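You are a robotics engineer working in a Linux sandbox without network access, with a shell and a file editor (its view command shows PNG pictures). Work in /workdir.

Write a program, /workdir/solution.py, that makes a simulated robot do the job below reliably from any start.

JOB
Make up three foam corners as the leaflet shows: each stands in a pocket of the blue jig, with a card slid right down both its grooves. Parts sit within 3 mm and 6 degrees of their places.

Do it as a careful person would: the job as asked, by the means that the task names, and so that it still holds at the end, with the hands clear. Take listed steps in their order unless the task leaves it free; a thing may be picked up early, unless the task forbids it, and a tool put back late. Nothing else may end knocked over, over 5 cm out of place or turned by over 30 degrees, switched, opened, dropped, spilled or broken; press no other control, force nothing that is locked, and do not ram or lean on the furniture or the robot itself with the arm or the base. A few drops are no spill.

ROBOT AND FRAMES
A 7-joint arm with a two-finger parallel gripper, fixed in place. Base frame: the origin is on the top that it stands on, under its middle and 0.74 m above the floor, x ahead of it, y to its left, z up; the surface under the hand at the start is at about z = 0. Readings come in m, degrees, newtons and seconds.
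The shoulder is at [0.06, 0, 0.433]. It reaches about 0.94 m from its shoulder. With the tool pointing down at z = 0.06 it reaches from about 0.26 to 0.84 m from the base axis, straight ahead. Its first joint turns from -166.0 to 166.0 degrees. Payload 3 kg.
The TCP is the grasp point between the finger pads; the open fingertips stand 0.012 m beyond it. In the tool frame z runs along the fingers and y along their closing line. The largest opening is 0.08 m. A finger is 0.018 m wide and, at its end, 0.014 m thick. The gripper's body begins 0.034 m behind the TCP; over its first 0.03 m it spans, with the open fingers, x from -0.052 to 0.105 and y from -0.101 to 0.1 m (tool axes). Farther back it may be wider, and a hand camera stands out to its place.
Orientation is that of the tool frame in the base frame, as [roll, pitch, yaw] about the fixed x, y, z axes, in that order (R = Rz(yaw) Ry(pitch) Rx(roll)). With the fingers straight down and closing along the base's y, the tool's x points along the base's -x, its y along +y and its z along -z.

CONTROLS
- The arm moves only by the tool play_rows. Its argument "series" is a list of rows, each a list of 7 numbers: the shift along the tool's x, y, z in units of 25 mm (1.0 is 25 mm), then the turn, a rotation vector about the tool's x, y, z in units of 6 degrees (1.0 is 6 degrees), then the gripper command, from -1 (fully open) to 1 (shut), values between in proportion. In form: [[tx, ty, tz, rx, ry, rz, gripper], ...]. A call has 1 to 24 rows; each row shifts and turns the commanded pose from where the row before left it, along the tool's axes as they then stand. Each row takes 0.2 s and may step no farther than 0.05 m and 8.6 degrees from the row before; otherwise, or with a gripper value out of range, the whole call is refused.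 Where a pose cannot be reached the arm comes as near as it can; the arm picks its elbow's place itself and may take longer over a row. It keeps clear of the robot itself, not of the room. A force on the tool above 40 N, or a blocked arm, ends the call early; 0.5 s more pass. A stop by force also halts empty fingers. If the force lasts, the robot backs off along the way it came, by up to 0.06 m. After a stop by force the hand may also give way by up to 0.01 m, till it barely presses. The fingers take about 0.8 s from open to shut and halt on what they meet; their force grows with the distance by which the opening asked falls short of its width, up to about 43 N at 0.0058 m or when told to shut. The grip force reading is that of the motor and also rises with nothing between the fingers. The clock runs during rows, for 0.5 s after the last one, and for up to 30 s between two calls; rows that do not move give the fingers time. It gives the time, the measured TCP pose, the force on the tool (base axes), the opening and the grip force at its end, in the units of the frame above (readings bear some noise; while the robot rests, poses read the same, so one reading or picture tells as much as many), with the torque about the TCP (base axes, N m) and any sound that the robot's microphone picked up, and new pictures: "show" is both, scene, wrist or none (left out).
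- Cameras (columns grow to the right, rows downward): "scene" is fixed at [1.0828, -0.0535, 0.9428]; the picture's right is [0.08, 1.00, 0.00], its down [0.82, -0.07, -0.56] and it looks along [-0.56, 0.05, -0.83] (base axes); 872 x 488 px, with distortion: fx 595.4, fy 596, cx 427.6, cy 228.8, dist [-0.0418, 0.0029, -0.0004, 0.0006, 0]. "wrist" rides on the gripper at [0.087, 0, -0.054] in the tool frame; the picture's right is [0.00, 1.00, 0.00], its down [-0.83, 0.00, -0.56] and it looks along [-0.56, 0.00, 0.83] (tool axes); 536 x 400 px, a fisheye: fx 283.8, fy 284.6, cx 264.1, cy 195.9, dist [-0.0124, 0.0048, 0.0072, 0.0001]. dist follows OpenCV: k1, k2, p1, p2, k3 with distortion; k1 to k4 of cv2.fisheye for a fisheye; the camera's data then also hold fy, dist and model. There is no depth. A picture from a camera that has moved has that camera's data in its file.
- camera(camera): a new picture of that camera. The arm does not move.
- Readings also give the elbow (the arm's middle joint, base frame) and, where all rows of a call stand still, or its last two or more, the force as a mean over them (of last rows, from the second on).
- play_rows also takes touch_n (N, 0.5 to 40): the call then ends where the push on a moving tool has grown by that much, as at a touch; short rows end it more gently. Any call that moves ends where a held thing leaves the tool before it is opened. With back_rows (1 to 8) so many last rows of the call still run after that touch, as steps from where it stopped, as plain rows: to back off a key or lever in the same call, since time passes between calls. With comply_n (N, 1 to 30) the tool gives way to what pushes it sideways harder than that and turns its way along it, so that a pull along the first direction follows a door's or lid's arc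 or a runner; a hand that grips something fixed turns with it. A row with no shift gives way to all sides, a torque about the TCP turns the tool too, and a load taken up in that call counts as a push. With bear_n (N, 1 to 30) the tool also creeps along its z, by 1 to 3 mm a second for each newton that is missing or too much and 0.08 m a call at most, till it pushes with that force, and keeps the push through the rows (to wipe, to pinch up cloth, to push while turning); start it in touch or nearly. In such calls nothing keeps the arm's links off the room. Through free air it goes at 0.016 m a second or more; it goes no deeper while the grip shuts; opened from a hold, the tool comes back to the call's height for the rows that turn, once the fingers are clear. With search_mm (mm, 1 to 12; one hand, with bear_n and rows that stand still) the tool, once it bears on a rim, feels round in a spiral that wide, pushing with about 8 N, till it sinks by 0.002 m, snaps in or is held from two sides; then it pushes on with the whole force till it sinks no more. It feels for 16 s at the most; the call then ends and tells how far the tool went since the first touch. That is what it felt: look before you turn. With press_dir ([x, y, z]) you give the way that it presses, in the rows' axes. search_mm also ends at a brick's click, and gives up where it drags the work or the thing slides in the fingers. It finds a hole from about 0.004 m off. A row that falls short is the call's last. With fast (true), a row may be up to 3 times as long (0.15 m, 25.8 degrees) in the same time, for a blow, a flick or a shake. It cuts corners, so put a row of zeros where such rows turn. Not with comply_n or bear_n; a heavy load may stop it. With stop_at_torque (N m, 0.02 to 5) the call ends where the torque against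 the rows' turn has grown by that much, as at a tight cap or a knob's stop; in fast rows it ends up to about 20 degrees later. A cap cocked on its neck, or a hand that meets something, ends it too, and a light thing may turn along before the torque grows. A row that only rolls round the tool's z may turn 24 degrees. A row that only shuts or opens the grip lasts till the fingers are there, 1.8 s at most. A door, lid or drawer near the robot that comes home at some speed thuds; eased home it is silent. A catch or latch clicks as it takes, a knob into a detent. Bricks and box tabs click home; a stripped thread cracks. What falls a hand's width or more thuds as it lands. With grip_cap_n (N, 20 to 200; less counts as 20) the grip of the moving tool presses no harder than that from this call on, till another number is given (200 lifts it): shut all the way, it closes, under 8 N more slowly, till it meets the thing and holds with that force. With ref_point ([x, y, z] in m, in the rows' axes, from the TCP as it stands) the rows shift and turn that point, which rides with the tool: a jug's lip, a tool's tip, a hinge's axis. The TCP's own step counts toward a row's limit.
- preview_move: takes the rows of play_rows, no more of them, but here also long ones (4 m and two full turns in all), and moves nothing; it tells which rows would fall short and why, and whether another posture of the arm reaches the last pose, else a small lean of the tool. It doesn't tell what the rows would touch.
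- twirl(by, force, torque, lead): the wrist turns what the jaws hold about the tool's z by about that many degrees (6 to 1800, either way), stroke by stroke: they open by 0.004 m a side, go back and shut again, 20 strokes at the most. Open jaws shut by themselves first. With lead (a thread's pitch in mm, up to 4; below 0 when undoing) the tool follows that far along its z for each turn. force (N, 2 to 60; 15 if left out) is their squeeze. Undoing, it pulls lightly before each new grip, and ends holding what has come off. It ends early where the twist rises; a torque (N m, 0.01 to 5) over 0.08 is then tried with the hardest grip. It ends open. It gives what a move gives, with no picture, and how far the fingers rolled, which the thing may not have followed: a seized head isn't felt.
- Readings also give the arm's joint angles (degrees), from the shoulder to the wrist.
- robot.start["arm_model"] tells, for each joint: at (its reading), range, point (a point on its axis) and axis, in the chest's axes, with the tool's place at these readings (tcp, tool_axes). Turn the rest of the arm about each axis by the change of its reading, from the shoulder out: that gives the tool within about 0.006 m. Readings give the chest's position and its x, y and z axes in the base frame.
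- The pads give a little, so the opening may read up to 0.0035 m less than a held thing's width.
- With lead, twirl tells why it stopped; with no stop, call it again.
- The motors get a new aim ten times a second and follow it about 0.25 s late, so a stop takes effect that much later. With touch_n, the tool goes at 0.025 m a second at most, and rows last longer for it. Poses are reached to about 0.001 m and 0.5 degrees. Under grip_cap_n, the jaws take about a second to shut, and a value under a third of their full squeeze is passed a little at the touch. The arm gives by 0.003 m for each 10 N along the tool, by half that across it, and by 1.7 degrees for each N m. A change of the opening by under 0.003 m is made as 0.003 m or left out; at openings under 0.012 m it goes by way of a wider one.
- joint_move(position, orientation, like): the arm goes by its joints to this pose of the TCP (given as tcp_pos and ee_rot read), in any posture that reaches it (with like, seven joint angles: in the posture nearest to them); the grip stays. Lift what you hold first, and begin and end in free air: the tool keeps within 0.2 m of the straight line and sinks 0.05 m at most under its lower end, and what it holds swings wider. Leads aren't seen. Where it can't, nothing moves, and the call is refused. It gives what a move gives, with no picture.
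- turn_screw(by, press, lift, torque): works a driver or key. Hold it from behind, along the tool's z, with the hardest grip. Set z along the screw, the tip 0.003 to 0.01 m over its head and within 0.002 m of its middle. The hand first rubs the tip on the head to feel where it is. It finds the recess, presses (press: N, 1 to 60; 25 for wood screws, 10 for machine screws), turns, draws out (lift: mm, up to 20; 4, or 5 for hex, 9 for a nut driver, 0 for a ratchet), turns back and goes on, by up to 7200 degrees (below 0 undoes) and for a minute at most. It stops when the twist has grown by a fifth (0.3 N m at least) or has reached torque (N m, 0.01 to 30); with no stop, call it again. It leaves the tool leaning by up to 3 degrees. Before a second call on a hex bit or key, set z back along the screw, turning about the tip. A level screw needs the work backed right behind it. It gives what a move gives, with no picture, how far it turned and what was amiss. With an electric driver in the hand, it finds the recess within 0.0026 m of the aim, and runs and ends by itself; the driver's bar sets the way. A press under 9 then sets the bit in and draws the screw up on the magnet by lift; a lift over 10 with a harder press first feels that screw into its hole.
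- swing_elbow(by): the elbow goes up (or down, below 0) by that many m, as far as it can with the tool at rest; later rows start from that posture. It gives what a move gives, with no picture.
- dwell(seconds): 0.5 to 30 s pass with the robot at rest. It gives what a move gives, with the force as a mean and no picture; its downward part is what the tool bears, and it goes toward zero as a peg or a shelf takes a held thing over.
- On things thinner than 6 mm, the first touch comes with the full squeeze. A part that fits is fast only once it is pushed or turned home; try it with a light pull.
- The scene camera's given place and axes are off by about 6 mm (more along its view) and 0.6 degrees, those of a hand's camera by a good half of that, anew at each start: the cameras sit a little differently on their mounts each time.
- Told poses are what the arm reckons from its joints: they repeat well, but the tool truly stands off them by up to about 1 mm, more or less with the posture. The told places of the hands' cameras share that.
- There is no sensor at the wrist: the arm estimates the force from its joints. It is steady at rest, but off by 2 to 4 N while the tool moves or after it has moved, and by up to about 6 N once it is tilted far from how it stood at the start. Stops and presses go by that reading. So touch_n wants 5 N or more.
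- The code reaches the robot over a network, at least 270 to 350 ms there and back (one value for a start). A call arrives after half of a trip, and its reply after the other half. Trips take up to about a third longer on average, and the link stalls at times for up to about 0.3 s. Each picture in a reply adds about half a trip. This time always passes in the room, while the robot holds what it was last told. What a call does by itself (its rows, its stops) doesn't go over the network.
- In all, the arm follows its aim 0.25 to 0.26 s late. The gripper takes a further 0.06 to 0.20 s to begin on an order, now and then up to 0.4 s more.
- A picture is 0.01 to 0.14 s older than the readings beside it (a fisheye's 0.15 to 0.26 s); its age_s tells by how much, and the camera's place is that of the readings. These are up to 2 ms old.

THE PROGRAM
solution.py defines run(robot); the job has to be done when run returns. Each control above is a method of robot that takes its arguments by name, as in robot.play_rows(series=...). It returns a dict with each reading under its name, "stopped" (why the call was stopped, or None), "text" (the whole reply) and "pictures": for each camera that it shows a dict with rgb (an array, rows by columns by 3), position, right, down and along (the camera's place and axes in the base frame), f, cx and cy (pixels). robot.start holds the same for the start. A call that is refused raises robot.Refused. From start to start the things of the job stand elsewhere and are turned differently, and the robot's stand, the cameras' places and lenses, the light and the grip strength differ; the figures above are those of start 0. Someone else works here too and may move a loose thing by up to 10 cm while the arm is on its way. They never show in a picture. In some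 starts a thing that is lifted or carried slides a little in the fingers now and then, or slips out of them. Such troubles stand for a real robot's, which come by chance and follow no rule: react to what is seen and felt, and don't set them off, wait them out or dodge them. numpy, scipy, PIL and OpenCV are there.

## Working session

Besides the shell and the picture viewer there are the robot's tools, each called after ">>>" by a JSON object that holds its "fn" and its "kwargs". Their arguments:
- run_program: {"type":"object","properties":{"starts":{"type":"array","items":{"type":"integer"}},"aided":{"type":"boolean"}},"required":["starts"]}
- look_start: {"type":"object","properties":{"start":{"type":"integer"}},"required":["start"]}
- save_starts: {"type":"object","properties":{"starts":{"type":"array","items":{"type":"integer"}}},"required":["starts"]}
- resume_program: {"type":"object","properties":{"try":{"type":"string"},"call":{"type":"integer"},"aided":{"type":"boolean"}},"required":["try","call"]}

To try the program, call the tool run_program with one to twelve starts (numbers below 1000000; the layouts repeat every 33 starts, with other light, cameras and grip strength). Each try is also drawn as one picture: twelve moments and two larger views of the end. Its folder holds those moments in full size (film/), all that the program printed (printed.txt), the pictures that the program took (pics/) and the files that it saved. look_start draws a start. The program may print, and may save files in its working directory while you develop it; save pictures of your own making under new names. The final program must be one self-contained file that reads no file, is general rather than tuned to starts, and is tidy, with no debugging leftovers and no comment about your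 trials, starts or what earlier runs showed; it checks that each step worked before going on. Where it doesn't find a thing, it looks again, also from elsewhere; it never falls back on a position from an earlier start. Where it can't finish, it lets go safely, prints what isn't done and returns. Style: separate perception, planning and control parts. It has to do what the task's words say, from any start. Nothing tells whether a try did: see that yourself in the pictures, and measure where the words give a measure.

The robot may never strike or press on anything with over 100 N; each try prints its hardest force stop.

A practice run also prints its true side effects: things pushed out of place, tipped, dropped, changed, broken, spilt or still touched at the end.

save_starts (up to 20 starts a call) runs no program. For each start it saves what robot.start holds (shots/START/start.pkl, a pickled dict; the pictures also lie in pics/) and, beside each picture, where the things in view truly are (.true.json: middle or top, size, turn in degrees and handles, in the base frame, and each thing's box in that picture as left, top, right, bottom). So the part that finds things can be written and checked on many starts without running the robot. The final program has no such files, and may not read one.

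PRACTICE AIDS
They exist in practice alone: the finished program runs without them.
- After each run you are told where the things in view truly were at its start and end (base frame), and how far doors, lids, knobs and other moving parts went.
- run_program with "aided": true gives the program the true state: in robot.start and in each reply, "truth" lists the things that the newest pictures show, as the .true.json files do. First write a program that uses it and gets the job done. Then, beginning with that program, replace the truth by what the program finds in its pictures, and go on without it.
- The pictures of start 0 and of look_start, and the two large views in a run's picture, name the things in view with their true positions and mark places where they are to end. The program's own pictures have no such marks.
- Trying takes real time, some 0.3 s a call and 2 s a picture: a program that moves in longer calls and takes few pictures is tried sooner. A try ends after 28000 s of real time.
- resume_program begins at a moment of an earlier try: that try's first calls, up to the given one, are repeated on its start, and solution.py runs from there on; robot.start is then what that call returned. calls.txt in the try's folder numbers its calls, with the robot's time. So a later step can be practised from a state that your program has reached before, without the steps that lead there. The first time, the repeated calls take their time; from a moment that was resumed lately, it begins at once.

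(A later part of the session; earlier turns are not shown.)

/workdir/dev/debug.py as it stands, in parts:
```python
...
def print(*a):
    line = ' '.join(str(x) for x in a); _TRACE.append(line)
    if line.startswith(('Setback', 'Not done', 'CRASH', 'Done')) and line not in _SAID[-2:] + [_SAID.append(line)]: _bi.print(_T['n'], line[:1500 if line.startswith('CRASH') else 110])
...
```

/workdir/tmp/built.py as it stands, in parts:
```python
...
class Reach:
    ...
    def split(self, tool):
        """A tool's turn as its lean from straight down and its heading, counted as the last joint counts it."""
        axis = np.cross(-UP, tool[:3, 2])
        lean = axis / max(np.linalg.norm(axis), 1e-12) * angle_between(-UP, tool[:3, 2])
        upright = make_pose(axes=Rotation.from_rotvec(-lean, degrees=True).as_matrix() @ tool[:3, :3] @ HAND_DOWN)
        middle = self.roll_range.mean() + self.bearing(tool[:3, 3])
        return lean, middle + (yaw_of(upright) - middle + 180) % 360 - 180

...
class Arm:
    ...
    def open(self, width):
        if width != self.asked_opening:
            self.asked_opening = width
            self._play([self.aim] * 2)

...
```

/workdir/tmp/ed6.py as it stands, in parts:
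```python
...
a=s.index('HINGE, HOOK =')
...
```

```bash
cd /workdir && cat src/b_view.py
```

```text
# ======================================================================================
# Perception
# ======================================================================================

def ramp(values, low, high):
    return np.clip((values - low) / (high - low), 0, 1)


def colour_cast(rgb):
    """The camera's tint: the logarithms of red, green and blue over green, where things are about grey."""
    levels = np.log(np.asarray(rgb, np.float32)[::3, ::3].reshape(-1, 3) + 4)
    tints = (levels - levels[:, 1:2])[(levels[:, 1] > np.log(50)) & (levels.max(axis=1) < np.log(250))]
    grey = (np.abs(tints[:, 0] - tints[:, 2] - 0.08) < 0.25) & (np.abs(tints.sum(axis=1) + 0.04) < 0.13)
    return np.median(tints[grey], axis=0) if grey.sum() > 20 else np.zeros(3, np.float32)


def camera_pose(picture):
    axes = np.array([picture["right"], picture["down"], picture["along"]], float).T
    return make_pose(picture["position"], Rotation.from_matrix(axes).as_matrix())


class View:
    """One picture with its camera: where that is told to be, and where it is with its mount's error."""

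    def __init__(self, picture, cast, told, mount_error=None, tool=None, opening=0.0):
        self.cast, self.told, self.calibrated = cast, told, mount_error is not None
        self.pose = told @ mount_error if self.calibrated else told
        self.focal = np.array([picture["f"], picture.get("fy", picture["f"])])
        self.centre = np.array([picture["cx"], picture["cy"]])
        self.dist = np.r_[picture.get("dist", []), np.zeros(5)]
        self.fisheye = picture.get("model") == "fisheye"
        self.image = cv2.GaussianBlur(np.asarray(picture["rgb"], np.float32), (0, 0), 0.7)
        self.tool = tool
        self.hand = [] if tool is None else hand_parts(tool, opening)
        self._colours = self._edge_maps = None

    @property
    def eye(self):
        return self.pose[:3, 3]

    def project(self, points, pose=None):
        """Pixels of points, for the camera's own pose or another."""
        pose = self.pose if pose is None else pose
        local = (points - pose[:3, 3]) @ pose[:3, :3]
        flat, depth, k = local[..., :2], local[..., 2], self.dist
        if self.fisheye:
            radius = np.linalg.norm(flat, axis=-1) + 1e-12
            angle = np.minimum(np.arctan2(radius, depth), 1.5)
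            a2 = angle ** 2
            flat = flat * (angle * (1 + a2 * (k[0] + a2 * (k[1] + a2 * (k[2] + a2 * k[3])))) / radius)[..., None]
        else:
            x, y = np.moveaxis(np.clip(flat / np.maximum(depth, 1e-6)[..., None], -1.3, 1.3), -1, 0)
            r2 = x * x + y * y
            scale = 1 + r2 * (k[0] + r2 * (k[1] + r2 * k[4]))
            flat = np.stack([x * scale + 2 * k[2] * x * y + k[3] * (r2 + 2 * x * x),
                             y * scale + 2 * k[3] * x * y + k[2] * (r2 + 2 * y * y)], axis=-1)
        return flat * self.focal + self.centre

    def frames(self, pixels, border=5):
        size = np.array(self.image.shape[1::-1])
        inside = np.all((pixels > border) & (pixels < size - 1 - border), axis=-1)
        if self.fisheye:
            inside &= np.linalg.norm(pixels - self.centre, axis=-1) < 1.05 * self.focal[0]
        return inside

    def sees(self, points, others=()):
        """Which points are in the picture and hidden neither by the hand nor by the other things."""
        seen = self.frames(self.project(points))
        for things, margin in ((self.hand, 2 * MM), (others, 0.3 * MM)):
            for solid, pose in things:
                back = inverse(pose)
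                seen[seen] = ~solid.hides(transform(back, points[seen]), transform(back, self.eye), margin)
        return seen

    def sample(self, image, pixels, method=cv2.INTER_LINEAR):
        grid = np.atleast_2d(pixels[..., 0]).astype(np.float32), np.atleast_2d(pixels[..., 1]).astype(np.float32)
        if not grid[0].size:
            return np.zeros(pixels.shape[:-1] + image.shape[2:], np.float32)
        return cv2.remap(image, *grid, method).reshape(pixels.shape[:-1] + image.shape[2:])

    def colour(self, name):
        """A map, from 0 to 1, of how much each pixel looks like that material."""
        if self._colours is None:
            red, green, blue = np.moveaxis(np.log(self.image + 4) - self.cast, -1, 0)
            warmth, greenness = red - blue, green - red
            wood = ramp(warmth, 0.1, 0.22) * ramp(-greenness, -0.05, 0.0)
            beyond_wood = warmth - np.interp(green, np.log([80, 135, 210]), [0.68, 0.6, 0.46]).astype(np.float32)
            white = (ramp(-np.abs(warmth + 0.04), -0.28, -0.18) * ramp(-greenness, -0.13, -0.07)
                     * ramp(green, np.log(30), np.log(55)))
            short_of_wood = np.interp(green, np.log([110, 155, 185, 210]), [0.32, 0.25, 0.19, 0.11]) - warmth
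            pale = ramp(short_of_wood, -0.03, 0.03) * ramp(-greenness, -0.1, -0.05) * ramp(warmth, -0.45, -0.3)
            self._colours = {"pale": pale.astype(np.float32), "blue": ramp(blue - green, 0.12, 0.24) * ramp(-warmth, 0.25, 0.4),
                             "wood": wood, "kraft": wood * ramp(beyond_wood, -0.05, 0.05), "white": white,
                             "dull kraft": wood * ramp(warmth, 0.15, 0.45),
                             "table": ramp(greenness, 0.06, 0.11) * ramp(green - blue, -0.08, -0.02)}
        return self._colours[name]

    def edge_maps(self):
        """For eight directions, how clearly each pixel lies on an edge that crosses that direction."""
        if self._edge_maps is None:
            dx, dy = (cv2.Sobel(self.image, cv2.CV_32F, *order, scale=1 / 8) for order in ((1, 0), (0, 1)))
            maps = []
            for angle in np.arange(8) * np.pi / 8:
                c, s = float(np.cos(angle)), float(np.sin(angle))
                across, along = np.linalg.norm(c * dx + s * dy, axis=2), np.linalg.norm(c * dy - s * dx, axis=2)
                strength = np.maximum(across - 1.2 * along - 0.7, 0)
                maps.append(cv2.GaussianBlur(strength / (strength + 6), (0, 0), 1.0))
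            self._edge_maps = np.array(maps)
        return self._edge_maps

    def nearest_edges(self, pixels, normals, span):
        """Offset along the normal, and strength, of the likeliest edge within the span of each pixel."""
        steps = np.arange(-span - 1, span + 1.01, 0.5)
        line = pixels[:, None] + steps[:, None] * normals[:, None]
        sideways = (normals[:, ::-1] * [-1, 1])[:, None]
        profile = sum(self.sample(self.image, line + k * sideways, cv2.INTER_CUBIC) for k in (-1.2, 0, 1.2)) / 3
        slope = np.linalg.norm(profile[:, 2:] - profile[:, :-2], axis=2)
        before, at, after = slope[:, :-2], slope[:, 1:-1], slope[:, 2:]
        merit = np.where((at >= before) & (at > after), np.sqrt(at) * np.exp(-(steps[2:-2] / span) ** 2), 0)
        best = np.arange(len(pixels)), merit.argmax(axis=1)
        bend = np.minimum(before[best] - 2 * at[best] + after[best], -1e-6)
        offsets = steps[2:-2][best[1]] + np.clip(0.25 * (before[best] - after[best]) / bend, -0.5, 0.5)
        return offsets, np.where(merit[best] > 0, at[best], 0)


def hand_parts(tool, opening):
    return [(PALM, tool)] + [(finger, tool @ make_pose((0, side * opening / 2, 0))) for side, finger in FINGERS.items()]


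def visible_edges(view, solid, pose, others=()):
    """Edge points of a thing that the view shows (in the thing's frame), their pixels and normals."""
    eye = transform(inverse(pose), view.eye)
    facing = np.einsum("nij,nj->ni", solid.edge_faces, unit(eye - solid.edge_points)) > 0
    keep = facing.sum(axis=1) == 1 if solid is CARD else facing.any(axis=1)
    keep[keep] = ~solid.hides(solid.edge_points[keep], eye)
    keep[keep] = view.sees(transform(pose, solid.edge_points[keep]), others)
    points = solid.edge_points[keep]
    pixels = view.project(transform(pose, points))
    tangents = view.project(transform(pose, points + MM * solid.edge_ways[keep])) - pixels
    scale = view.focal[0] * MM / np.linalg.norm(points - eye, axis=1)
    long = np.linalg.norm(tangents, axis=1) > 0.2 * scale
    return points[long], pixels[long], unit(tangents[long])[:, ::-1] * [-1, 1]


def edge_support(view, solid, pose, others=()):
    """The share of a thing's visible edges that the picture bears out, and how many points that rests on."""
    _, pixels, normals = visible_edges(view, solid, pose, others)
    offsets, strengths = view.nearest_edges(pixels, normals, 2.0)
    return np.sum((np.abs(offsets) < 1.0) & (strengths > 3)) / max(len(pixels), 1), len(pixels)


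def colour_support(view, solid, pose, others=()):
    """The share of a thing's visible faces that have the right colour, and how many points that rests on.

    Of foam only the upper faces count, since its sides take on the tint of what is near.
    """
    eye = transform(inverse(pose), view.eye)
    keep = np.sum(solid.skin_normals * unit(eye - solid.skin), axis=1) > 0.15
    if solid is FOAM:
        keep &= solid.skin_normals @ pose[2, :3] > 0.5
    keep[keep] = ~solid.hides(solid.skin[keep], eye)
    keep[keep] = view.sees(transform(pose, solid.skin[keep]), others)
    pixels, names = view.project(transform(pose, solid.skin[keep])), solid.skin_colours[keep]
    total = sum(view.sample(view.colour(name), pixels[names == name]).sum() for name in set(names))
    return total / max(len(names), 1), len(names)


def fit_edges(views, solid, guess, doubt, others=(), spans=(4, 3, 2, 2), mount_doubt=None, prior=None):
    """Fit a thing's pose, and if asked the camera's mount error, to the edges in some views.

    The doubt is how far the pose may lie from the prior (or the guess): six figures, in the thing's axes.
    """
    prior = guess if prior is None else prior
    doubts = np.r_[doubt, [] if mount_doubt is None else mount_doubt]
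    mount = step_between(views[0].told, views[0].pose)
    values = np.r_[step_between(prior, guess), [] if mount_doubt is None else mount] / doubts

    def unpack(scaled):
        full = scaled * doubts
        return prior @ step_pose(full[:6]), step_pose(full[6:] if len(full) > 6 else mount)

    for span in spans:
        pose, error = unpack(values)
        matches = []
        for view in views:
            if mount_doubt is not None:
                view.pose = view.told @ error
            points, pixels, normals = visible_edges(view, solid, pose, others)
            offsets, strengths = view.nearest_edges(pixels, normals, span)
            weights = ramp(strengths, 2, 14)
            matches.append((view, points, pixels + offsets[:, None] * normals, normals, weights))

        def misses(scaled):
            pose, error = unpack(scaled)
            return np.concatenate([
                ((view.project(transform(pose, points), view.pose if mount_doubt is None else view.told @ error)
                  - targets) * normals).sum(axis=1) for view, points, targets, normals, _ in matches])

        trust = np.concatenate([match[4] for match in matches])
        base = misses(values)
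        slopes = np.array([(misses(values + 1e-3 * e) - base) / 1e-3 for e in np.eye(len(values))]).T
        change = np.zeros(len(values))
        for _ in range(6):
            weights = 0.3 * trust / (1 + ((base + slopes @ change) / (span / 4)) ** 2)
            change = -np.linalg.solve((slopes.T * weights) @ slopes + np.eye(len(values)),
                                      slopes.T @ (weights * base) + values)
        values = values + change
    return unpack(values)


def search_nearby(view, solid, guess, ranges, others=(), pivot=np.eye(4), count=3):
    """The best few poses on a grid round a guess. Ranges: {axis of the pivot frame, 0 to 5: (extent, step)}."""
    points, _, normals = visible_edges(view, solid, guess, others)
    if len(points) < 10:
        return [guess]
    every = max(1, len(points) // 200)
    points = transform(inverse(pivot), points[::every])
    bins = np.round(np.arctan2(normals[::every, 1], normals[::every, 0]) * 8 / np.pi).astype(int) % 8
    ticks = [np.arange(-round(e / s), round(e / s) + 1) * s for e, s in (ranges.get(i, (0, 1)) for i in range(6))]
    steps = np.array(list(itertools.product(*ticks)), float)
    maps, scores = view.edge_maps(), []
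    for part in np.array_split(steps, len(steps) // 500 + 1):
        turned = Rotation.from_rotvec(part[:, 3:], degrees=True).as_matrix() @ points.T
        pixels = view.project(transform(guess @ pivot, turned.transpose(0, 2, 1) + part[:, None, :3]))
        columns, rows = (np.clip(np.round(pixels[..., i]).astype(int), 0, maps.shape[2 - i] - 1) for i in (0, 1))
        scores.append(maps[bins, rows, columns].mean(axis=1))
    scores, grain = np.concatenate(scores), np.array([ranges.get(i, (0, 1))[1] for i in range(6)])
    best = []
    while len(best) < count and scores.max() > 0:
        step = steps[scores.argmax()]
        best.append(guess @ pivot @ step_pose(step) @ inverse(pivot))
        scores[np.all(np.abs(steps - step) < 2.5 * grain, axis=1)] = 0
    return best or [guess]
```

```bash
cd /workdir && cat src/c_find.py src/c_stray.py
```

```text
CLEAR, CERTAIN, SURE, LIKELY, POSSIBLE = 0.82, 0.78, 0.68, 0.55, 0.35


def doubts(across, height, lean, yaw):
    """Six figures of doubt about a pose, from millimetres and degrees."""
    return np.array([across * MM, across * MM, height * MM, lean, lean, yaw])


class Kind:
    """How a kind of thing is looked for: by the outline of its main face, of one colour, at one height."""

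    def __init__(self, solid, colour, outline, level, foot, yaws, lean):
        self.solid, self.colour, self.outline = solid, colour, np.array(outline) * MM
        self.level, self.foot, self.yaws, self.lean = level * MM, foot * MM, yaws, lean


def rectangle(length, width):
    return [(-length / 2, -width / 2), (length / 2, -width / 2), (length / 2, width / 2), (-length / 2, width / 2)]


FOAMS = Kind(FOAM, "white", [(-45, -45), (-25, -45), (-25, 25), (45, 25), (45, 45), (-45, 45)],
             105, 5, range(0, 360, 6), 3.0)
JIGS = Kind(JIG, "blue", rectangle(345, 120), 14, 0, range(0, 180, 3), 0.1)
STANDS = Kind(STAND, "wood", rectangle(170, 170), 6, 0, range(0, 90, 4), 0.1)
WORKSPACE = np.array([[-0.25, -0.85], [1.1, 0.85]])


def plan_pixels(view, level, area, cell):
    """The pixels of a grid on a level plane, and which of them the picture covers."""
    xs, ys = (np.arange(area[0][i], area[1][i], cell) for i in (0, 1))
    pixels = view.project(np.dstack([*np.meshgrid(xs, ys), np.full((len(ys), len(xs)), level)]))
    return pixels, view.frames(pixels, 2)


def outline_candidates(view, kind, area, count):
    """Poses where the kind's colour fills its outline and an edge runs round it, the best first."""
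    cell = 3 * MM
    half = int(np.linalg.norm(kind.outline, axis=1).max() / cell) + 6
    pixels, covered = plan_pixels(view, kind.level, area, cell)
    colour = np.pad(view.sample(view.colour(kind.colour), pixels) * covered, half).astype(np.float32)
    flat = view.sample(view.image, pixels)
    dx, dy = (np.pad(cv2.Sobel(flat, cv2.CV_32F, *order, scale=1 / 8) * covered[..., None],
                     ((half, half), (half, half), (0, 0))) for order in ((1, 0), (0, 1)))
    xx, xy, yy = (dx * dx).sum(axis=2), (dx * dy).sum(axis=2), (dy * dy).sum(axis=2)
    best, turns = np.zeros(covered.shape, np.float32), np.zeros(covered.shape)

    def mean_under(image, mask):
        return cv2.matchTemplate(image, (mask / mask.sum()).astype(np.float32), cv2.TM_CCORR)

    for yaw in kind.yaws:
        corners = np.round((kind.outline @ turn(UP, yaw)[:2, :2].T / cell + half) * 16).astype(np.int32)
        inside, *lines = np.zeros((3, 2 * half + 1, 2 * half + 1), np.uint8)
        cv2.fillPoly(inside, [corners], 1, shift=4)
        for i, (a, b) in enumerate(zip(corners, np.roll(corners, -1, axis=0))):
            cv2.line(lines[i % 2], a.tolist(), b.tolist(), 1, shift=4)
        c, s = float(np.cos(np.radians(yaw))), float(np.sin(np.radians(yaw)))
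        slopes = [np.sqrt(np.abs(a * a * xx + 2 * a * b * xy + b * b * yy)) for a, b in ((-s, c), (c, s))]
        edges = 0
        for line, across, along in zip(lines, slopes, slopes[::-1]):
            strength = np.maximum(across - 1.2 * along - 1, 0)
            edges = edges + mean_under(cv2.GaussianBlur(strength / (strength + 5), (0, 0), 0.8), line) / 2
        filled = mean_under(colour, cv2.erode(inside, np.ones((3, 3), np.uint8)))
        if kind.solid is not FOAM:
            edges = edges + 0.4 * (filled - mean_under(colour, cv2.dilate(inside, np.ones((9, 9), np.uint8)) - inside))
        score = edges * ramp(filled, 0.1, 0.7)
        turns[score > best] = yaw
        best = np.maximum(best, score)
    found = []
    while len(found) < count and best.max() > 0.1:
        row, column = np.unravel_index(best.argmax(), best.shape)
        found.append(level_pose(area[0][0] + column * cell, area[0][1] + row * cell, kind.foot, turns[row, column]))
        cv2.circle(best, (int(column), int(row)), 8, 0, -1)
    return found


def likeness(view, solid, pose, others=()):
    """From 0 to 1: how well the picture shows that thing at that pose."""
    edges, count = edge_support(view, solid, pose, others)
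    colours = colour_support(view, solid, pose, others)[0]
    return edges * ramp(colours, 0.3, 0.7) * ramp(count / len(solid.edge_points), 0.03, 0.14)


def stands_on_table(view, solid, pose):
    """Whether table or board shows round a thing's foot."""
    radius = np.abs(solid.corners[:, :2]).max(axis=0) * 1.15 + 20 * MM
    angles = np.radians(np.arange(0, 360, 10))
    ring = np.clip(np.c_[np.cos(angles), np.sin(angles)] * 1.3, -1, 1) * radius
    points = transform(pose, np.c_[ring, np.zeros(len(ring))])
    pixels = view.project(points[view.sees(points, [(solid, pose)])])
    return np.sum(view.sample(view.colour("table") + view.colour("wood"), pixels)) > max(0.25 * len(pixels), 3)


def locate(view, solid, guess, doubt, others=(), ranges=None, pivot=np.eye(4)):
    """A thing's pose near a guess, and its likeness there."""
    starts = [guess] + (search_nearby(view, solid, guess, ranges, others, pivot) if ranges else [])
    fits = [fit_edges([view], solid, start, doubt, others, prior=guess)[0] for start in starts]
    merits = [likeness(view, solid, pose, others) for pose in fits]
    best = int(np.argmax(merits)) if max(merits) > merits[0] + 0.05 else 0
    return fits[best], merits[best]


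def slide_ranges(across, yaw, step=1.5):
    return {0: (across * MM, step * MM), 1: (across * MM, step * MM), 5: (yaw, step * 1.3)}


def placed(pose, parts):
    return [(solid, pose @ place) for solid, place in parts]


def cards_in(stand, slots):
    return [(CARD, stand @ SLOTS[i]) for i in slots]


def cards_show(view, stand, load, others=()):
    """From 0 to 1: how much kraft shows where the cards of a stand would be."""
    cards = placed(stand, load)
    shares, counts = np.array([colour_support(view, *card, [*others, (STAND, stand), *cards[:i], *cards[i + 1:]])
                               for i, card in enumerate(cards)]).T
    return ramp((shares @ counts + 8) / (counts.sum() + 10), -0.1, 0.75)


def find_things(view, kind, area=WORKSPACE, others=(), tries=6, load=()):
    """Things of a kind that stand upright within an area: (pose, likeness), the best first.

    The load is what such a thing carries, as (shape, pose in its frame).
    """
    height_doubt = 2.0 if view.calibrated else 8.0
    doubt = doubts(10, height_doubt, max(kind.lean, height_doubt / 8), 6)
    found = []
    for candidate in outline_candidates(view, kind, area, tries):
        if kind is FOAMS and any(apart(candidate, pose)[0] < 0.06 and merit > 0.7 for pose, merit in found):
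            continue
        for yaw in {JIG: (0, 180), STAND: (0, 90, 180, 270)}.get(kind.solid, (0,)):
            guess = candidate @ level_pose(0, 0, 0, yaw)
            if stands_on_table(view, kind.solid, guess):
                pose, merit = locate(view, kind.solid, guess, doubt, [*others, *placed(guess, load)],
                                     slide_ranges(9, 6, 2.2))
                found.append((pose, merit * (cards_show(view, pose, load, others) if kind is STANDS and load else 1)))
    kept = []
    for pose, merit in sorted(found, key=lambda item: -item[1]):
        better = [(kind.solid, other) for other, _ in kept]
        if gap([(kind.solid, pose)], [*better, *others]) > -8 * MM:
            kept.append((pose, likeness(view, FOAM, pose, [*others, *better]) if kind is FOAMS else merit))
    return sorted(kept, key=lambda item: -item[1])


def table_outline(view):
    """Points all round the part of the table that a view shows."""
    cell = 6 * MM
    pixels, covered = plan_pixels(view, 0, WORKSPACE, cell)
    green = np.uint8(view.sample(view.colour("table"), pixels) * covered > 0.5)
    green = cv2.morphologyEx(green, cv2.MORPH_OPEN, np.ones((5, 5), np.uint8))
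    _, patches, measures, _ = cv2.connectedComponentsWithStats(green)
    green[measures[patches, cv2.CC_STAT_AREA] < 120] = 0
    if not green.any():
        return np.zeros((0, 3))
    cv2.fillConvexPoly(green, cv2.convexHull(cv2.findNonZero(green)), 1)
    cells = cv2.findContours(green, cv2.RETR_EXTERNAL, cv2.CHAIN_APPROX_NONE)[0][0][:, 0]
    return np.c_[WORKSPACE[0] + cells * cell, np.zeros(len(cells))]


def hull_of(points):
    """The outline, seen from above, round some points."""
    return cv2.convexHull(np.float32(points)[:, :2].copy())[:, 0]


def depth_within(points, position):
    """How far, seen from above, a position lies within the outline round some points (below 0 outside)."""
    return cv2.pointPolygonTest(hull_of(points), position[:2].tolist(), True)


def rim_points(view, start, others):
    """Points where a view shows the table to end, sought along the y of a pose on it."""
    sides, lengths = np.arange(-0.22, 0.225, 0.01), np.arange(0, 0.35, MM)
    points = transform(start, [[x, y, 0] for x in sides for y in lengths])
    seen = view.sees(points, others).reshape(len(sides), -1)
    table = view.sample(view.colour("table"), view.project(points).reshape(len(sides), -1, 2))
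    ends = np.cumsum((table - 0.5) * seen, axis=1).argmax(axis=1)
    clear = np.array([10 < end < len(lengths) - 10 and row[end - 10:end + 10].all() for row, end in zip(seen, ends)])
    return transform(start, np.c_[sides, lengths[ends] + MM / 2, 0 * sides][clear])


def in_line(points, pose, within):
    return points[np.abs(transform(inverse(pose), points)[:, 1]) < within]


class Edge:
    """A straight stretch of the table's edge: a pose on it whose y points off the table, and its span along x.

    The outline goes round all of the table that has been seen with it.
    """

    def __init__(self, points, guess, outline):
        self.points, self.outline = in_line(points, guess, 5 * MM), hull_of(outline)
        along, across, _ = transform(inverse(guess), self.points).T
        slope, offset = siegelslopes(across, along)
        self.pose = guess @ level_pose(0, offset, 0, np.degrees(np.arctan(slope)))
        self.span = along.min(), along.max()

    def along(self, pose):
        return transform(inverse(self.pose), pose[:3, 3])[0]

    def inside(self, pose):
        """How far a place lies within the edge."""
        return (self.pose[:3, 3] - pose[..., :3, 3]) @ self.pose[:3, 1]

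    def margin(self, pose):
        """How far a place lies within all the table's edges, as far as they are known."""
        return min(self.inside(pose), depth_within(self.outline, pose[:3, 3]))

    def extended(self, views, place, others):
        """The edge as far as it also shows in some views of a place."""
        start = self.pose @ make_pose((self.along(place), -0.1, 0))
        return Edge(np.vstack([self.points, *(rim_points(view, start, others) for view in views)]), self.pose,
                    np.vstack([self.outline, *(table_outline(view)[:, :2] for view in views)]))


def table_edge(view, start, others):
    """The table's edge that runs about along the x of a pose on the table; None if it doesn't show."""
    points = rim_points(view, start, others)
    guesses = [level_pose(*point, yaw_of(start) + yaw) for point in points for yaw in range(-24, 25)]
    guess = max(guesses, key=lambda pose: len(in_line(points, pose, 2 * MM)), default=start)
    return Edge(points, guess, table_outline(view)) if len(in_line(points, guess, 2 * MM)) >= 12 else None


def locate_by_stages(view, solid, guess, stages, clear, others=(), pivot=np.eye(4)):
    """Locate a thing in ever wider searches, each (doubt, ranges), till it shows clearly."""
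    best = guess, 0.0
    for stage, (doubt, ranges) in enumerate(stages):
        pose, merit = locate(view, solid, guess, doubt, others, ranges, pivot)
        if stage == 0 or merit > max(best[1] + 0.05, LIKELY):
            best = pose, merit
        if best[1] > clear:
            break
    return best


def fit_held_corner(view, foam):
    """A held corner's pose, wherever it has slid or swung between the pads; None if it doesn't show."""
    stages = [(doubts(slide / 2, slide / 2, max(swing, skew) / 4, 2 + skew / 6),
               {0: (slide * MM, step * MM), 2: (slide * MM, step * MM), 3: (skew, step), 4: (swing, step)})
              for slide, swing, skew, step in ((10, 12, 0, 1.5), (22, 40, 0, 2.5), (21, 15, 21, 3), (24, 100, 0, 4))]
    pose, merit = locate_by_stages(view, FOAM, foam, stages, SURE, pivot=inverse(foam) @ view.tool)
    return pose if merit > LIKELY else None


def strip_along(view, start, end, before):
    """The picture, free of its tint, on a strip from before one point to another: half a pixel a sample."""
    first, last = view.project(np.array([start, end]))
    way = unit(last - first)
    along, across = np.arange(-before, np.linalg.norm(last - first), 0.5), np.arange(-14, 14.1, 0.5)
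    pixels = first + along[:, None, None] * way + across[None, :, None] * way[::-1] * [1, -1]
    return view.sample(view.image, pixels) / np.exp(view.cast), pixels


def ridge_of(values, distance):
    """How far each value of a strip exceeds those at a distance on either side of it."""
    return values - np.maximum(np.roll(values, distance, axis=1), np.roll(values, -distance, axis=1))


def line_start(ridge, pixels, least):
    """The pixel where a thin line begins that runs on to the strip's end; None if there is no such line."""
    column = np.maximum(ridge[len(ridge) // 2:], 0).mean(axis=0).argmax()
    if not 8 <= column < ridge.shape[1] - 8:
        return None
    strength = ridge[:, column - 4:column + 5].max(axis=1)
    present = strength > least
    row = int((np.cumsum(~present) - np.cumsum(present)).argmax())
    if present[row:].mean() < 0.6 or not 8 <= row < len(ridge) - 30:
        return None
    rising = np.clip(strength[row - 8:row + 8] / np.median(strength[row + 6:row + 24]), 0, 1)
    weights = np.maximum(ridge[row + 4:row + 40, column - 8:column + 9], 0).sum(axis=0)
    middle = weights @ pixels[row + 7, column - 8:column + 9] / weights.sum()
    return middle + (0.5 - rising.sum()) * (pixels[1, 0] - pixels[0, 0])


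def card_tip(view, card):
    """The pixel of the near low corner of a card in the fingers, which is seen edge on."""
    strip, pixels = strip_along(view, *transform(card, [CARD_TIP, (CARD_TIP + CARD_SHOULDER) / 2]), 40)
    return line_start(ridge_of(np.maximum(strip[..., 0] - strip[..., 2], 0), 13), pixels, 9)


def card_heel(view, card):
    """The pixel of the far top corner of a card in the fingers."""
    strip, pixels = strip_along(view, *transform(card, [CARD_HEEL, CARD_SHOULDER]), 14)
    levels = np.log(strip + 8)
    brown, dark = ridge_of(levels[..., 0] - levels[..., 2], 10), ridge_of(-levels[..., 1], 10)
    return line_start(np.minimum(np.maximum(brown, 0.4 * dark), 0.3), pixels, 0.12)


def fit_held_card(view, card):
    """A held card's pose, shifted so that its corners lie where the picture shows them; None if it doesn't show."""
    tip, heel = card_tip(view, card), card_heel(view, card)
    if tip is None:
        return None

    def misses(shift, heel):
        shown = view.project(transform(card, np.array([CARD_TIP, CARD_HEEL]) + shift * MM))
        sliding = [shift[2], 2.5] if heel is None else [shift[2] / 6, shown[1, 1] - heel[1]]
        return np.r_[(shown[0] - tip) / 0.4, shift[:2] / [1.5, 3], sliding]

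    fits = [least_squares(misses, np.zeros(3), args=[pixel]) for pixel in (None, heel)]
    return card @ make_pose(min(fits, key=lambda fit: fit.cost).x * MM)


def groove_shows(view, foam, groove):
    """Whether a view looks at the open side of a groove."""
    return transform(inverse(foam @ GROOVES[groove]), view.eye)[1] < -0.03


def card_stands_proud(view, foam, groove):
    """How far the card in a groove stands above its place; None if no card shows there."""
    heights = np.arange(60, 170) * MM
    points = np.array([[[x * MM, MM, z] for z in heights] for x in (-8, -4, 0, 4, 8)])
    pixels = view.project(transform(foam @ GROOVES[groove], points))
    kraft = np.median(view.sample(view.colour("dull kraft"), pixels) * view.frames(pixels), axis=0) > 0.5
    if kraft[:15].mean() < 0.6:
        return None
    return heights[8 + np.convolve(kraft[8:], np.ones(3))[2:].argmin()] - MM / 2 - CARD_HEIGHT


class Eyes:
    """Takes pictures and knows how the hand's camera sits."""

    def __init__(self, arm, start):
        wrist, scene = start["pictures"]["wrist"], start["pictures"]["scene"]
        self.arm = arm
        self.mount, self.mount_error = inverse(arm.tool) @ camera_pose(wrist), None
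        rows, columns = wrist["rgb"].shape[:2]
        self.wrist_cast = colour_cast(wrist["rgb"][int(0.92 * rows):, columns // 3:2 * columns // 3])
        self.scene_cast = colour_cast(scene["rgb"])

    def wrist(self):
        picture = self.arm.picture("wrist")
        tool = make_pose(self.arm.tool[:3, 3], camera_pose(picture)[:3, :3] @ self.mount[:3, :3].T)
        return View(picture, self.wrist_cast, tool @ self.mount, self.mount_error, tool, self.arm.opening)

    def scene(self):
        picture = self.arm.picture("scene")
        return View(picture, self.scene_cast, camera_pose(picture), tool=self.arm.tool, opening=self.arm.opening)

    def calibrate(self, views, sightings):
        """Fit the mount's error to views of the jig from several sides; gives the jig's pose."""
        mount_doubt, jig_doubt = doubts(5, 8, 0.5, 0.5), doubts(20, 0.3, 0.1, 5)
        level = level_pose(*sightings[0][:2, 3], 0, yaw_of(sightings[0]))

        def misses(values):
            error, jig = step_pose(values[:6] * mount_doubt), level @ step_pose(values[6:] * jig_doubt)
            return np.concatenate([step_between(jig, view.told @ error @ inverse(view.pose) @ seen)
                                   / doubts(0.7, 1, 0.5, 0.3) for view, seen in zip(views, sightings)] + [values])

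        values = least_squares(misses, np.zeros(12), loss="soft_l1").x
        for view in views:
            view.pose = view.told @ step_pose(values[:6] * mount_doubt)
        jig, self.mount_error = fit_edges(views, JIG, level @ step_pose(values[6:] * jig_doubt), jig_doubt,
                                          mount_doubt=mount_doubt, prior=level)
        return jig


CARD_FACE = np.array(list(itertools.product(np.linspace(-22, 22, 7), [0], np.linspace(-37.5, 37.5, 11)))) * MM
FOAM_FRAME = 0.96 * (FOAM.edge_points - FOAM.middle)[np.abs(FOAM.edge_points[:, :2]).max(axis=1) > 44 * MM][::5]
CARD_OUTLINE = np.array([[-25.5, 0, 0], [25.5, 0, 0], [25.5, 0, 82], [-25.5, 0, 82]]) * MM
END_FOR_END = turn_about(CARD.middle, [0, 1, 0], 180)
FOAM_STANCES = [np.eye(3), turn(APEX, 180), *(turn(np.cross(way, UP), 90) for way in (APEX, *WALL_WAYS))]
FOAM_LOOKALIKES = [turn_about(*change) for change in [
    (FOAM.middle, APEX, 180), *((FOAM.middle, way, 180) for way in WALL_WAYS), (FOAM.middle, UP, 90), (FOAM.middle, UP, -90),
    *((APEX_FOOT, unit(UP + WALL_WAYS.sum(axis=0)), angle) for angle in (120, -120))]]


def stray_evidence(view, solid, things):
    """A map: 1 where a card's or corner's colour shows that no known one explains, 0 where one could hide, else -1.

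    The floor is as pale as foam, so it tells nothing of a corner.
    """
    def covered(parts):
        cover = np.zeros(view.image.shape[:2], np.uint8)
        for part, pose in parts:
            pixels = view.project(transform(pose, part.edge_points))
            cv2.fillConvexPoly(cover, cv2.convexHull(np.round(pixels).astype(np.int32)), 1)
        return cv2.dilate(cover, np.ones((5, 5), np.uint8)) > 0

    colour = view.colour("kraft" if solid is CARD else "pale")
    colour = cv2.morphologyEx(colour, cv2.MORPH_OPEN, np.ones((5, 5), np.uint8))
    hiding = view.hand + tall(things)
    hidden, alike = covered(hiding), covered([thing for thing in hiding if (thing[0] is CARD) == (solid is CARD)])
    evidence = np.where(hidden, colour, 2 * colour - 1) * ~alike
    if solid is FOAM and len(outline := table_outline(view)):
        evidence *= cv2.fillPoly(np.zeros(evidence.shape, np.uint8), [np.int32(view.project(outline))], 1)
    return cv2.GaussianBlur(np.float32(evidence), (0, 0), 1.5)


def stray_hints(views, maps, area, size, count=3):
    """Places within an area where the views agree on evidence of a thing of some size, the likeliest first."""
    cell = 6 * MM
    grid = np.stack(np.meshgrid(*(np.arange(*span, cell) for span in [*area.T, (MM, 0.14)]), indexing="ij"), axis=-1)
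    votes = 0
    for view, evidence in zip(views, maps):
        vote = evidence_at(view, evidence, grid.reshape(len(grid), -1, 3))
        votes = votes + np.minimum(vote, 3 * vote).reshape(grid.shape[:3])
    mass, hints = gaussian_filter(np.maximum(votes - len(views) / 3, 0), size / 4 / cell, mode="constant"), []
    mass *= np.exp(-(np.linalg.norm(grid[..., :2] - area.mean(axis=0), axis=-1) / 0.2) ** 2)
    while len(hints) < count and mass.max() > 0.01:
        hints.append(grid[np.unravel_index(mass.argmax(), mass.shape)])
        mass[np.linalg.norm((grid - hints[-1])[..., :2], axis=-1) < size] = 0
    return hints


def breed(merits, mean, scatter, spread, tribes):
    """Rows of figures that have the most merit, bred from random ones round a mean; the best first."""
    chance, brood = np.random.default_rng(0), 40
    rows = mean + scatter * chance.uniform(-1, 1, (4000, len(mean)))
    best = np.argsort(-merits(rows))[:3 * tribes:3]
    for scale in np.geomspace(1, 0.04, 22):
        changes = chance.normal(0, scale, (tribes, brood, len(mean))) * spread
        changes[:, 0] = 0
        rows = (rows[best, None] + changes).reshape(-1, len(mean))
        scores = merits(rows)
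        best = scores.reshape(tribes, brood).argmax(axis=1) + brood * np.arange(tribes)
    return rows[best[np.argsort(-scores[best])]]


def distinct(poses):
    return [pose for i, pose in enumerate(poses) if all(apart(pose, other)[1] > 5 for other in poses[:i])]


def evidence_at(view, evidence, points):
    pixels = view.project(points)
    return view.sample(evidence, pixels) * view.frames(pixels)


def stray_guesses(views, maps, solid, hint, tribes, stance=None):
    """Poses of a thing near a hint, turned anyhow or lying in a stance, that cover the most evidence; the best first."""
    def merits(rows):
        middles, axes = rows[:, :3], Rotation.from_rotvec(rows[:, 3:], degrees=True).as_matrix() @ lying[:3, :3]
        points = middles[:, None] + (CARD_FACE if solid is CARD else FOAM_FRAME) @ axes.transpose(0, 2, 1)
        total = 10 * np.minimum(points[..., 2].min(axis=1), 0)
        for view, evidence in zip(views, maps):
            weight = 1.0
            if solid is CARD:
                weight = np.abs(np.sum(unit(view.eye - middles) * axes[..., 1], axis=1))
                weight *= (np.linalg.norm(view.eye - hint) / np.linalg.norm(view.eye - middles, axis=1)) ** 2
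            total += weight * evidence_at(view, evidence, points).mean(axis=1)
        return total

    lying = make_pose(axes=np.eye(3) if stance is None else stance) @ make_pose(-solid.middle)
    if stance is None:
        rows = breed(merits, np.r_[hint, 0, 0, 0], doubts(15, 15, 160, 160), doubts(8, 8, 22, 22), tribes)
    else:
        mean = np.r_[hint[:2], 4 * MM - lowest(solid, lying), 0, 0, 0]
        rows = breed(merits, mean, doubts(40, 3, 0, 180), doubts(8, 0, 0, 22), tribes)
    return distinct([step_pose(row) @ lying for row in rows])


def fit_stray(views, solid, guess, things):
    """A thing's pose near a guess, its likeness there, and the weight of the edges that bear it out."""
    pose = fit_edges(views, solid, guess, doubts(5, 5, 6, 6), things, (8, 6, 4, 3, 2) if solid is FOAM else (4, 3, 2, 2))[0]
    edges, counts = np.array([edge_support(view, solid, pose, things) for view in views]).T
    colours, areas = np.array([colour_support(view, solid, pose, things) for view in views]).T
    merit = edges @ counts / (counts.sum() + 10) * ramp(colours @ areas / (areas.sum() + 10), 0.3, 0.7)
    return pose, merit, (merit - 0.5) * (counts.sum() if merit > 0.5 else 1)


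def find_stray(views, solid, area, things):
    """The pose and the likeness of a card or corner that lies anyhow within an area and is none of the known things."""
    maps, fits = [stray_evidence(view, solid, things) for view in views], [(None, 0.0, -1.0)]
    size, tribes, stances, lookalikes = (0.09, 30, FOAM_STANCES, FOAM_LOOKALIKES) if solid is FOAM else (0.06, 12, [], [])
    for hint in stray_hints(views, maps, area, size):
        guesses = stray_guesses(views, maps, solid, hint, tribes)[:tribes // 3]
        guesses += [guess for stance in stances for guess in stray_guesses(views, maps, solid, hint, 6, stance)[:3]]
        near = [fit_stray(views, solid, guess, things) for guess in guesses]
        best = max(near, key=lambda fit: fit[2])[0]
        near += [fit_stray(views, solid, best @ change, things) for change in lookalikes]
        fits += [fit for fit in near if lowest(solid, fit[0]) > -8 * MM]
        if max(fit[1] for fit in fits) > 0.72:
            break
    return max(fits, key=lambda fit: fit[2])[:2]


def find_leaflet(view, jig):
    """The pose and the likeness of the leaflet, which leans back near the jig and faces it."""
    def merits(rows):
        axes = Rotation.from_rotvec(rows[:, 2:] * UP, degrees=True).as_matrix() @ LEANING
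        feet = rows[:, None] * [1, 1, 0]
        inside, outside = (feet + points @ axes.transpose(0, 2, 1) for points in rims)
        within, beyond = (evidence_at(view, evidence, points).mean(axis=1) for points in (inside, outside))
        on_table = evidence_at(view, view.colour("table"), outside[:, rims[1][:, 2] < 0]).mean(axis=1)
        facing = np.einsum("ni,ni->n", axes[..., 1], unit(feet[:, 0] - jig[:3, 3])) > 0.5
        return facing * (2 * within - beyond + on_table)

    face = LEAFLET.edge_points[LEAFLET.edge_points[:, 1] == 0][::5]
    rims = [LEAFLET.middle + (face - LEAFLET.middle) * scale for scale in (0.9, 1.1)]
    evidence = cv2.GaussianBlur(2 * view.colour("pale") - 1, (0, 0), 2.5)
    rows = breed(merits, np.r_[jig[:2, 3], 0], [0.5, 0.5, 180], [0.04, 0.04, 12], 60)
    guesses = distinct([level_pose(x, y, 0, yaw) @ make_pose(axes=LEANING) for x, y, yaw in rows])
    fits = [locate(view, LEAFLET, guess, doubts(12, 12, 1, 2), (), slide_ranges(18, 5, 3)) for guess in guesses[:6]]
    return max(fits, key=lambda fit: fit[1])
```

```bash
cd /workdir && cat > dev/lint.py <<'EOF'
import ast, re, glob
for f in sorted(glob.glob('/workdir/src/*.py')):
    for i, l in enumerate(open(f), 1):
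        if len(l.rstrip('\n')) > 120: print('LONG', f.split('/')[-1], i, len(l) - 1, l.strip()[:60])
src = ''.join(open(f).read() for f in sorted(glob.glob('/workdir/src/*.py')))
tree = ast.parse(src)
names = []
for node in ast.walk(tree):
    if isinstance(node, (ast.FunctionDef, ast.ClassDef)): names.append(node.name)
for node in tree.body:
    if isinstance(node, ast.Assign):
        names += [n.id for t in node.targets for n in ast.walk(t) if isinstance(n, ast.Name)]
    if isinstance(node, (ast.Import, ast.ImportFrom)): names += [a.asname or a.name for a in node.names]
print('UNUSED', [n for n in names if len(re.findall(r'\b%s\b' % n, src)) < 2])
top = [n.name for n in tree.body if isinstance(n, (ast.FunctionDef, ast.ClassDef))]
print('DUP', {n for n in top if top.count(n) > 1})
print('NODOC', [n.name for n in ast.walk(tree) if isinstance(n, (ast.FunctionDef, ast.ClassDef)) and not ast.get_docstring(n) and n.end_lineno - n.lineno > 5 and n.name != '__init__'])
for m in re.finditer(r'\n{4,}', src): print('BLANKS', src[:m.start()].count('\n'))
for m in re.finditer(r'[^\n]\n\n?(def|class) ', src): print('TIGHT', src[:m.start()].count('\n') + 1, src[m.end():m.end() + 20].split('\n')[0])
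print(src.count('\n'), 'lines')
EOF
python3 dev/lint.py; python3 -m pyflakes --version 2>&1 | head -1
```

```text
LONG b_view.py 93 128 self._colours = {"pale": pale.astype(np.float32), "blue": ra
LONG c_stray.py 9 125 (FOAM.middle, APEX, 180), *((FOAM.middle, way, 180) for way 
LONG c_stray.py 75 121 """Poses of a thing near a hint, turned anyhow or lying in a
LONG c_stray.py 99 124 pose = fit_edges(views, solid, guess, doubts(5, 5, 6, 6), th
LONG c_stray.py 109 122 size, tribes, stances, lookalikes = (0.09, 30, FOAM_STANCES,
LONG d_plan.py 194 122 (0, 1), (1, -1), np.array([49, 56, 63]) * MM, [11 * MM], ran
LONG d_plan.py 220 123 """The best grasp of a corner's top, if possible one that se
LONG d_plan.py 266 123 and gap([(FOAM, place)], things) > 25 * MM and clearance(who
LONG d_plan.py 289 122 outs, ins = ([pose for pose in (shifted(end, shift) for shif
LONG d_stray.py 168 134 for (_, start, length, skims), yaw in itertools.product(sort
LONG d_stray.py 246 124 blocked = np.r_[np.flatnonzero(~(free & clear[:, camera].all
LONG d_stray.py 254 121 return (abs(place[:3, 1] @ edge.pose[:3, 1]) > 0.75 and edge
LONG f_scout.py 181 123 return find_things(view, STANDS, area, self.world.apart_from
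LONG f_scout.py 245 122 """Look round a place, from more and more sides, for a card 
LONG f_scout.py 249 123 known = [(np.linalg.norm((transform(pose, solid.middle) - pl
LONG g_job.py 25 124 """Repeat a step till it has nothing left to do, from a safe
LONG g_job.py 282 122 """Slide the empty stand by a slot's rails to the first goal
LONG g_job.py 410 123 """Push a stray card on in a direction that hasn't proved fu
UNUSED ['run']
DUP set()
NODOC ['jig_shape', 'grasp_fits', '_edges', '_skin', 'merits', 'merits', 'withdraw', 'tip_corner', 'line_up', 'line_up']
TIGHT 31 turn(axis, degrees):
TIGHT 254 ramp(values, low, hi
2681 lines
python3.13: No module named pyflakes
```

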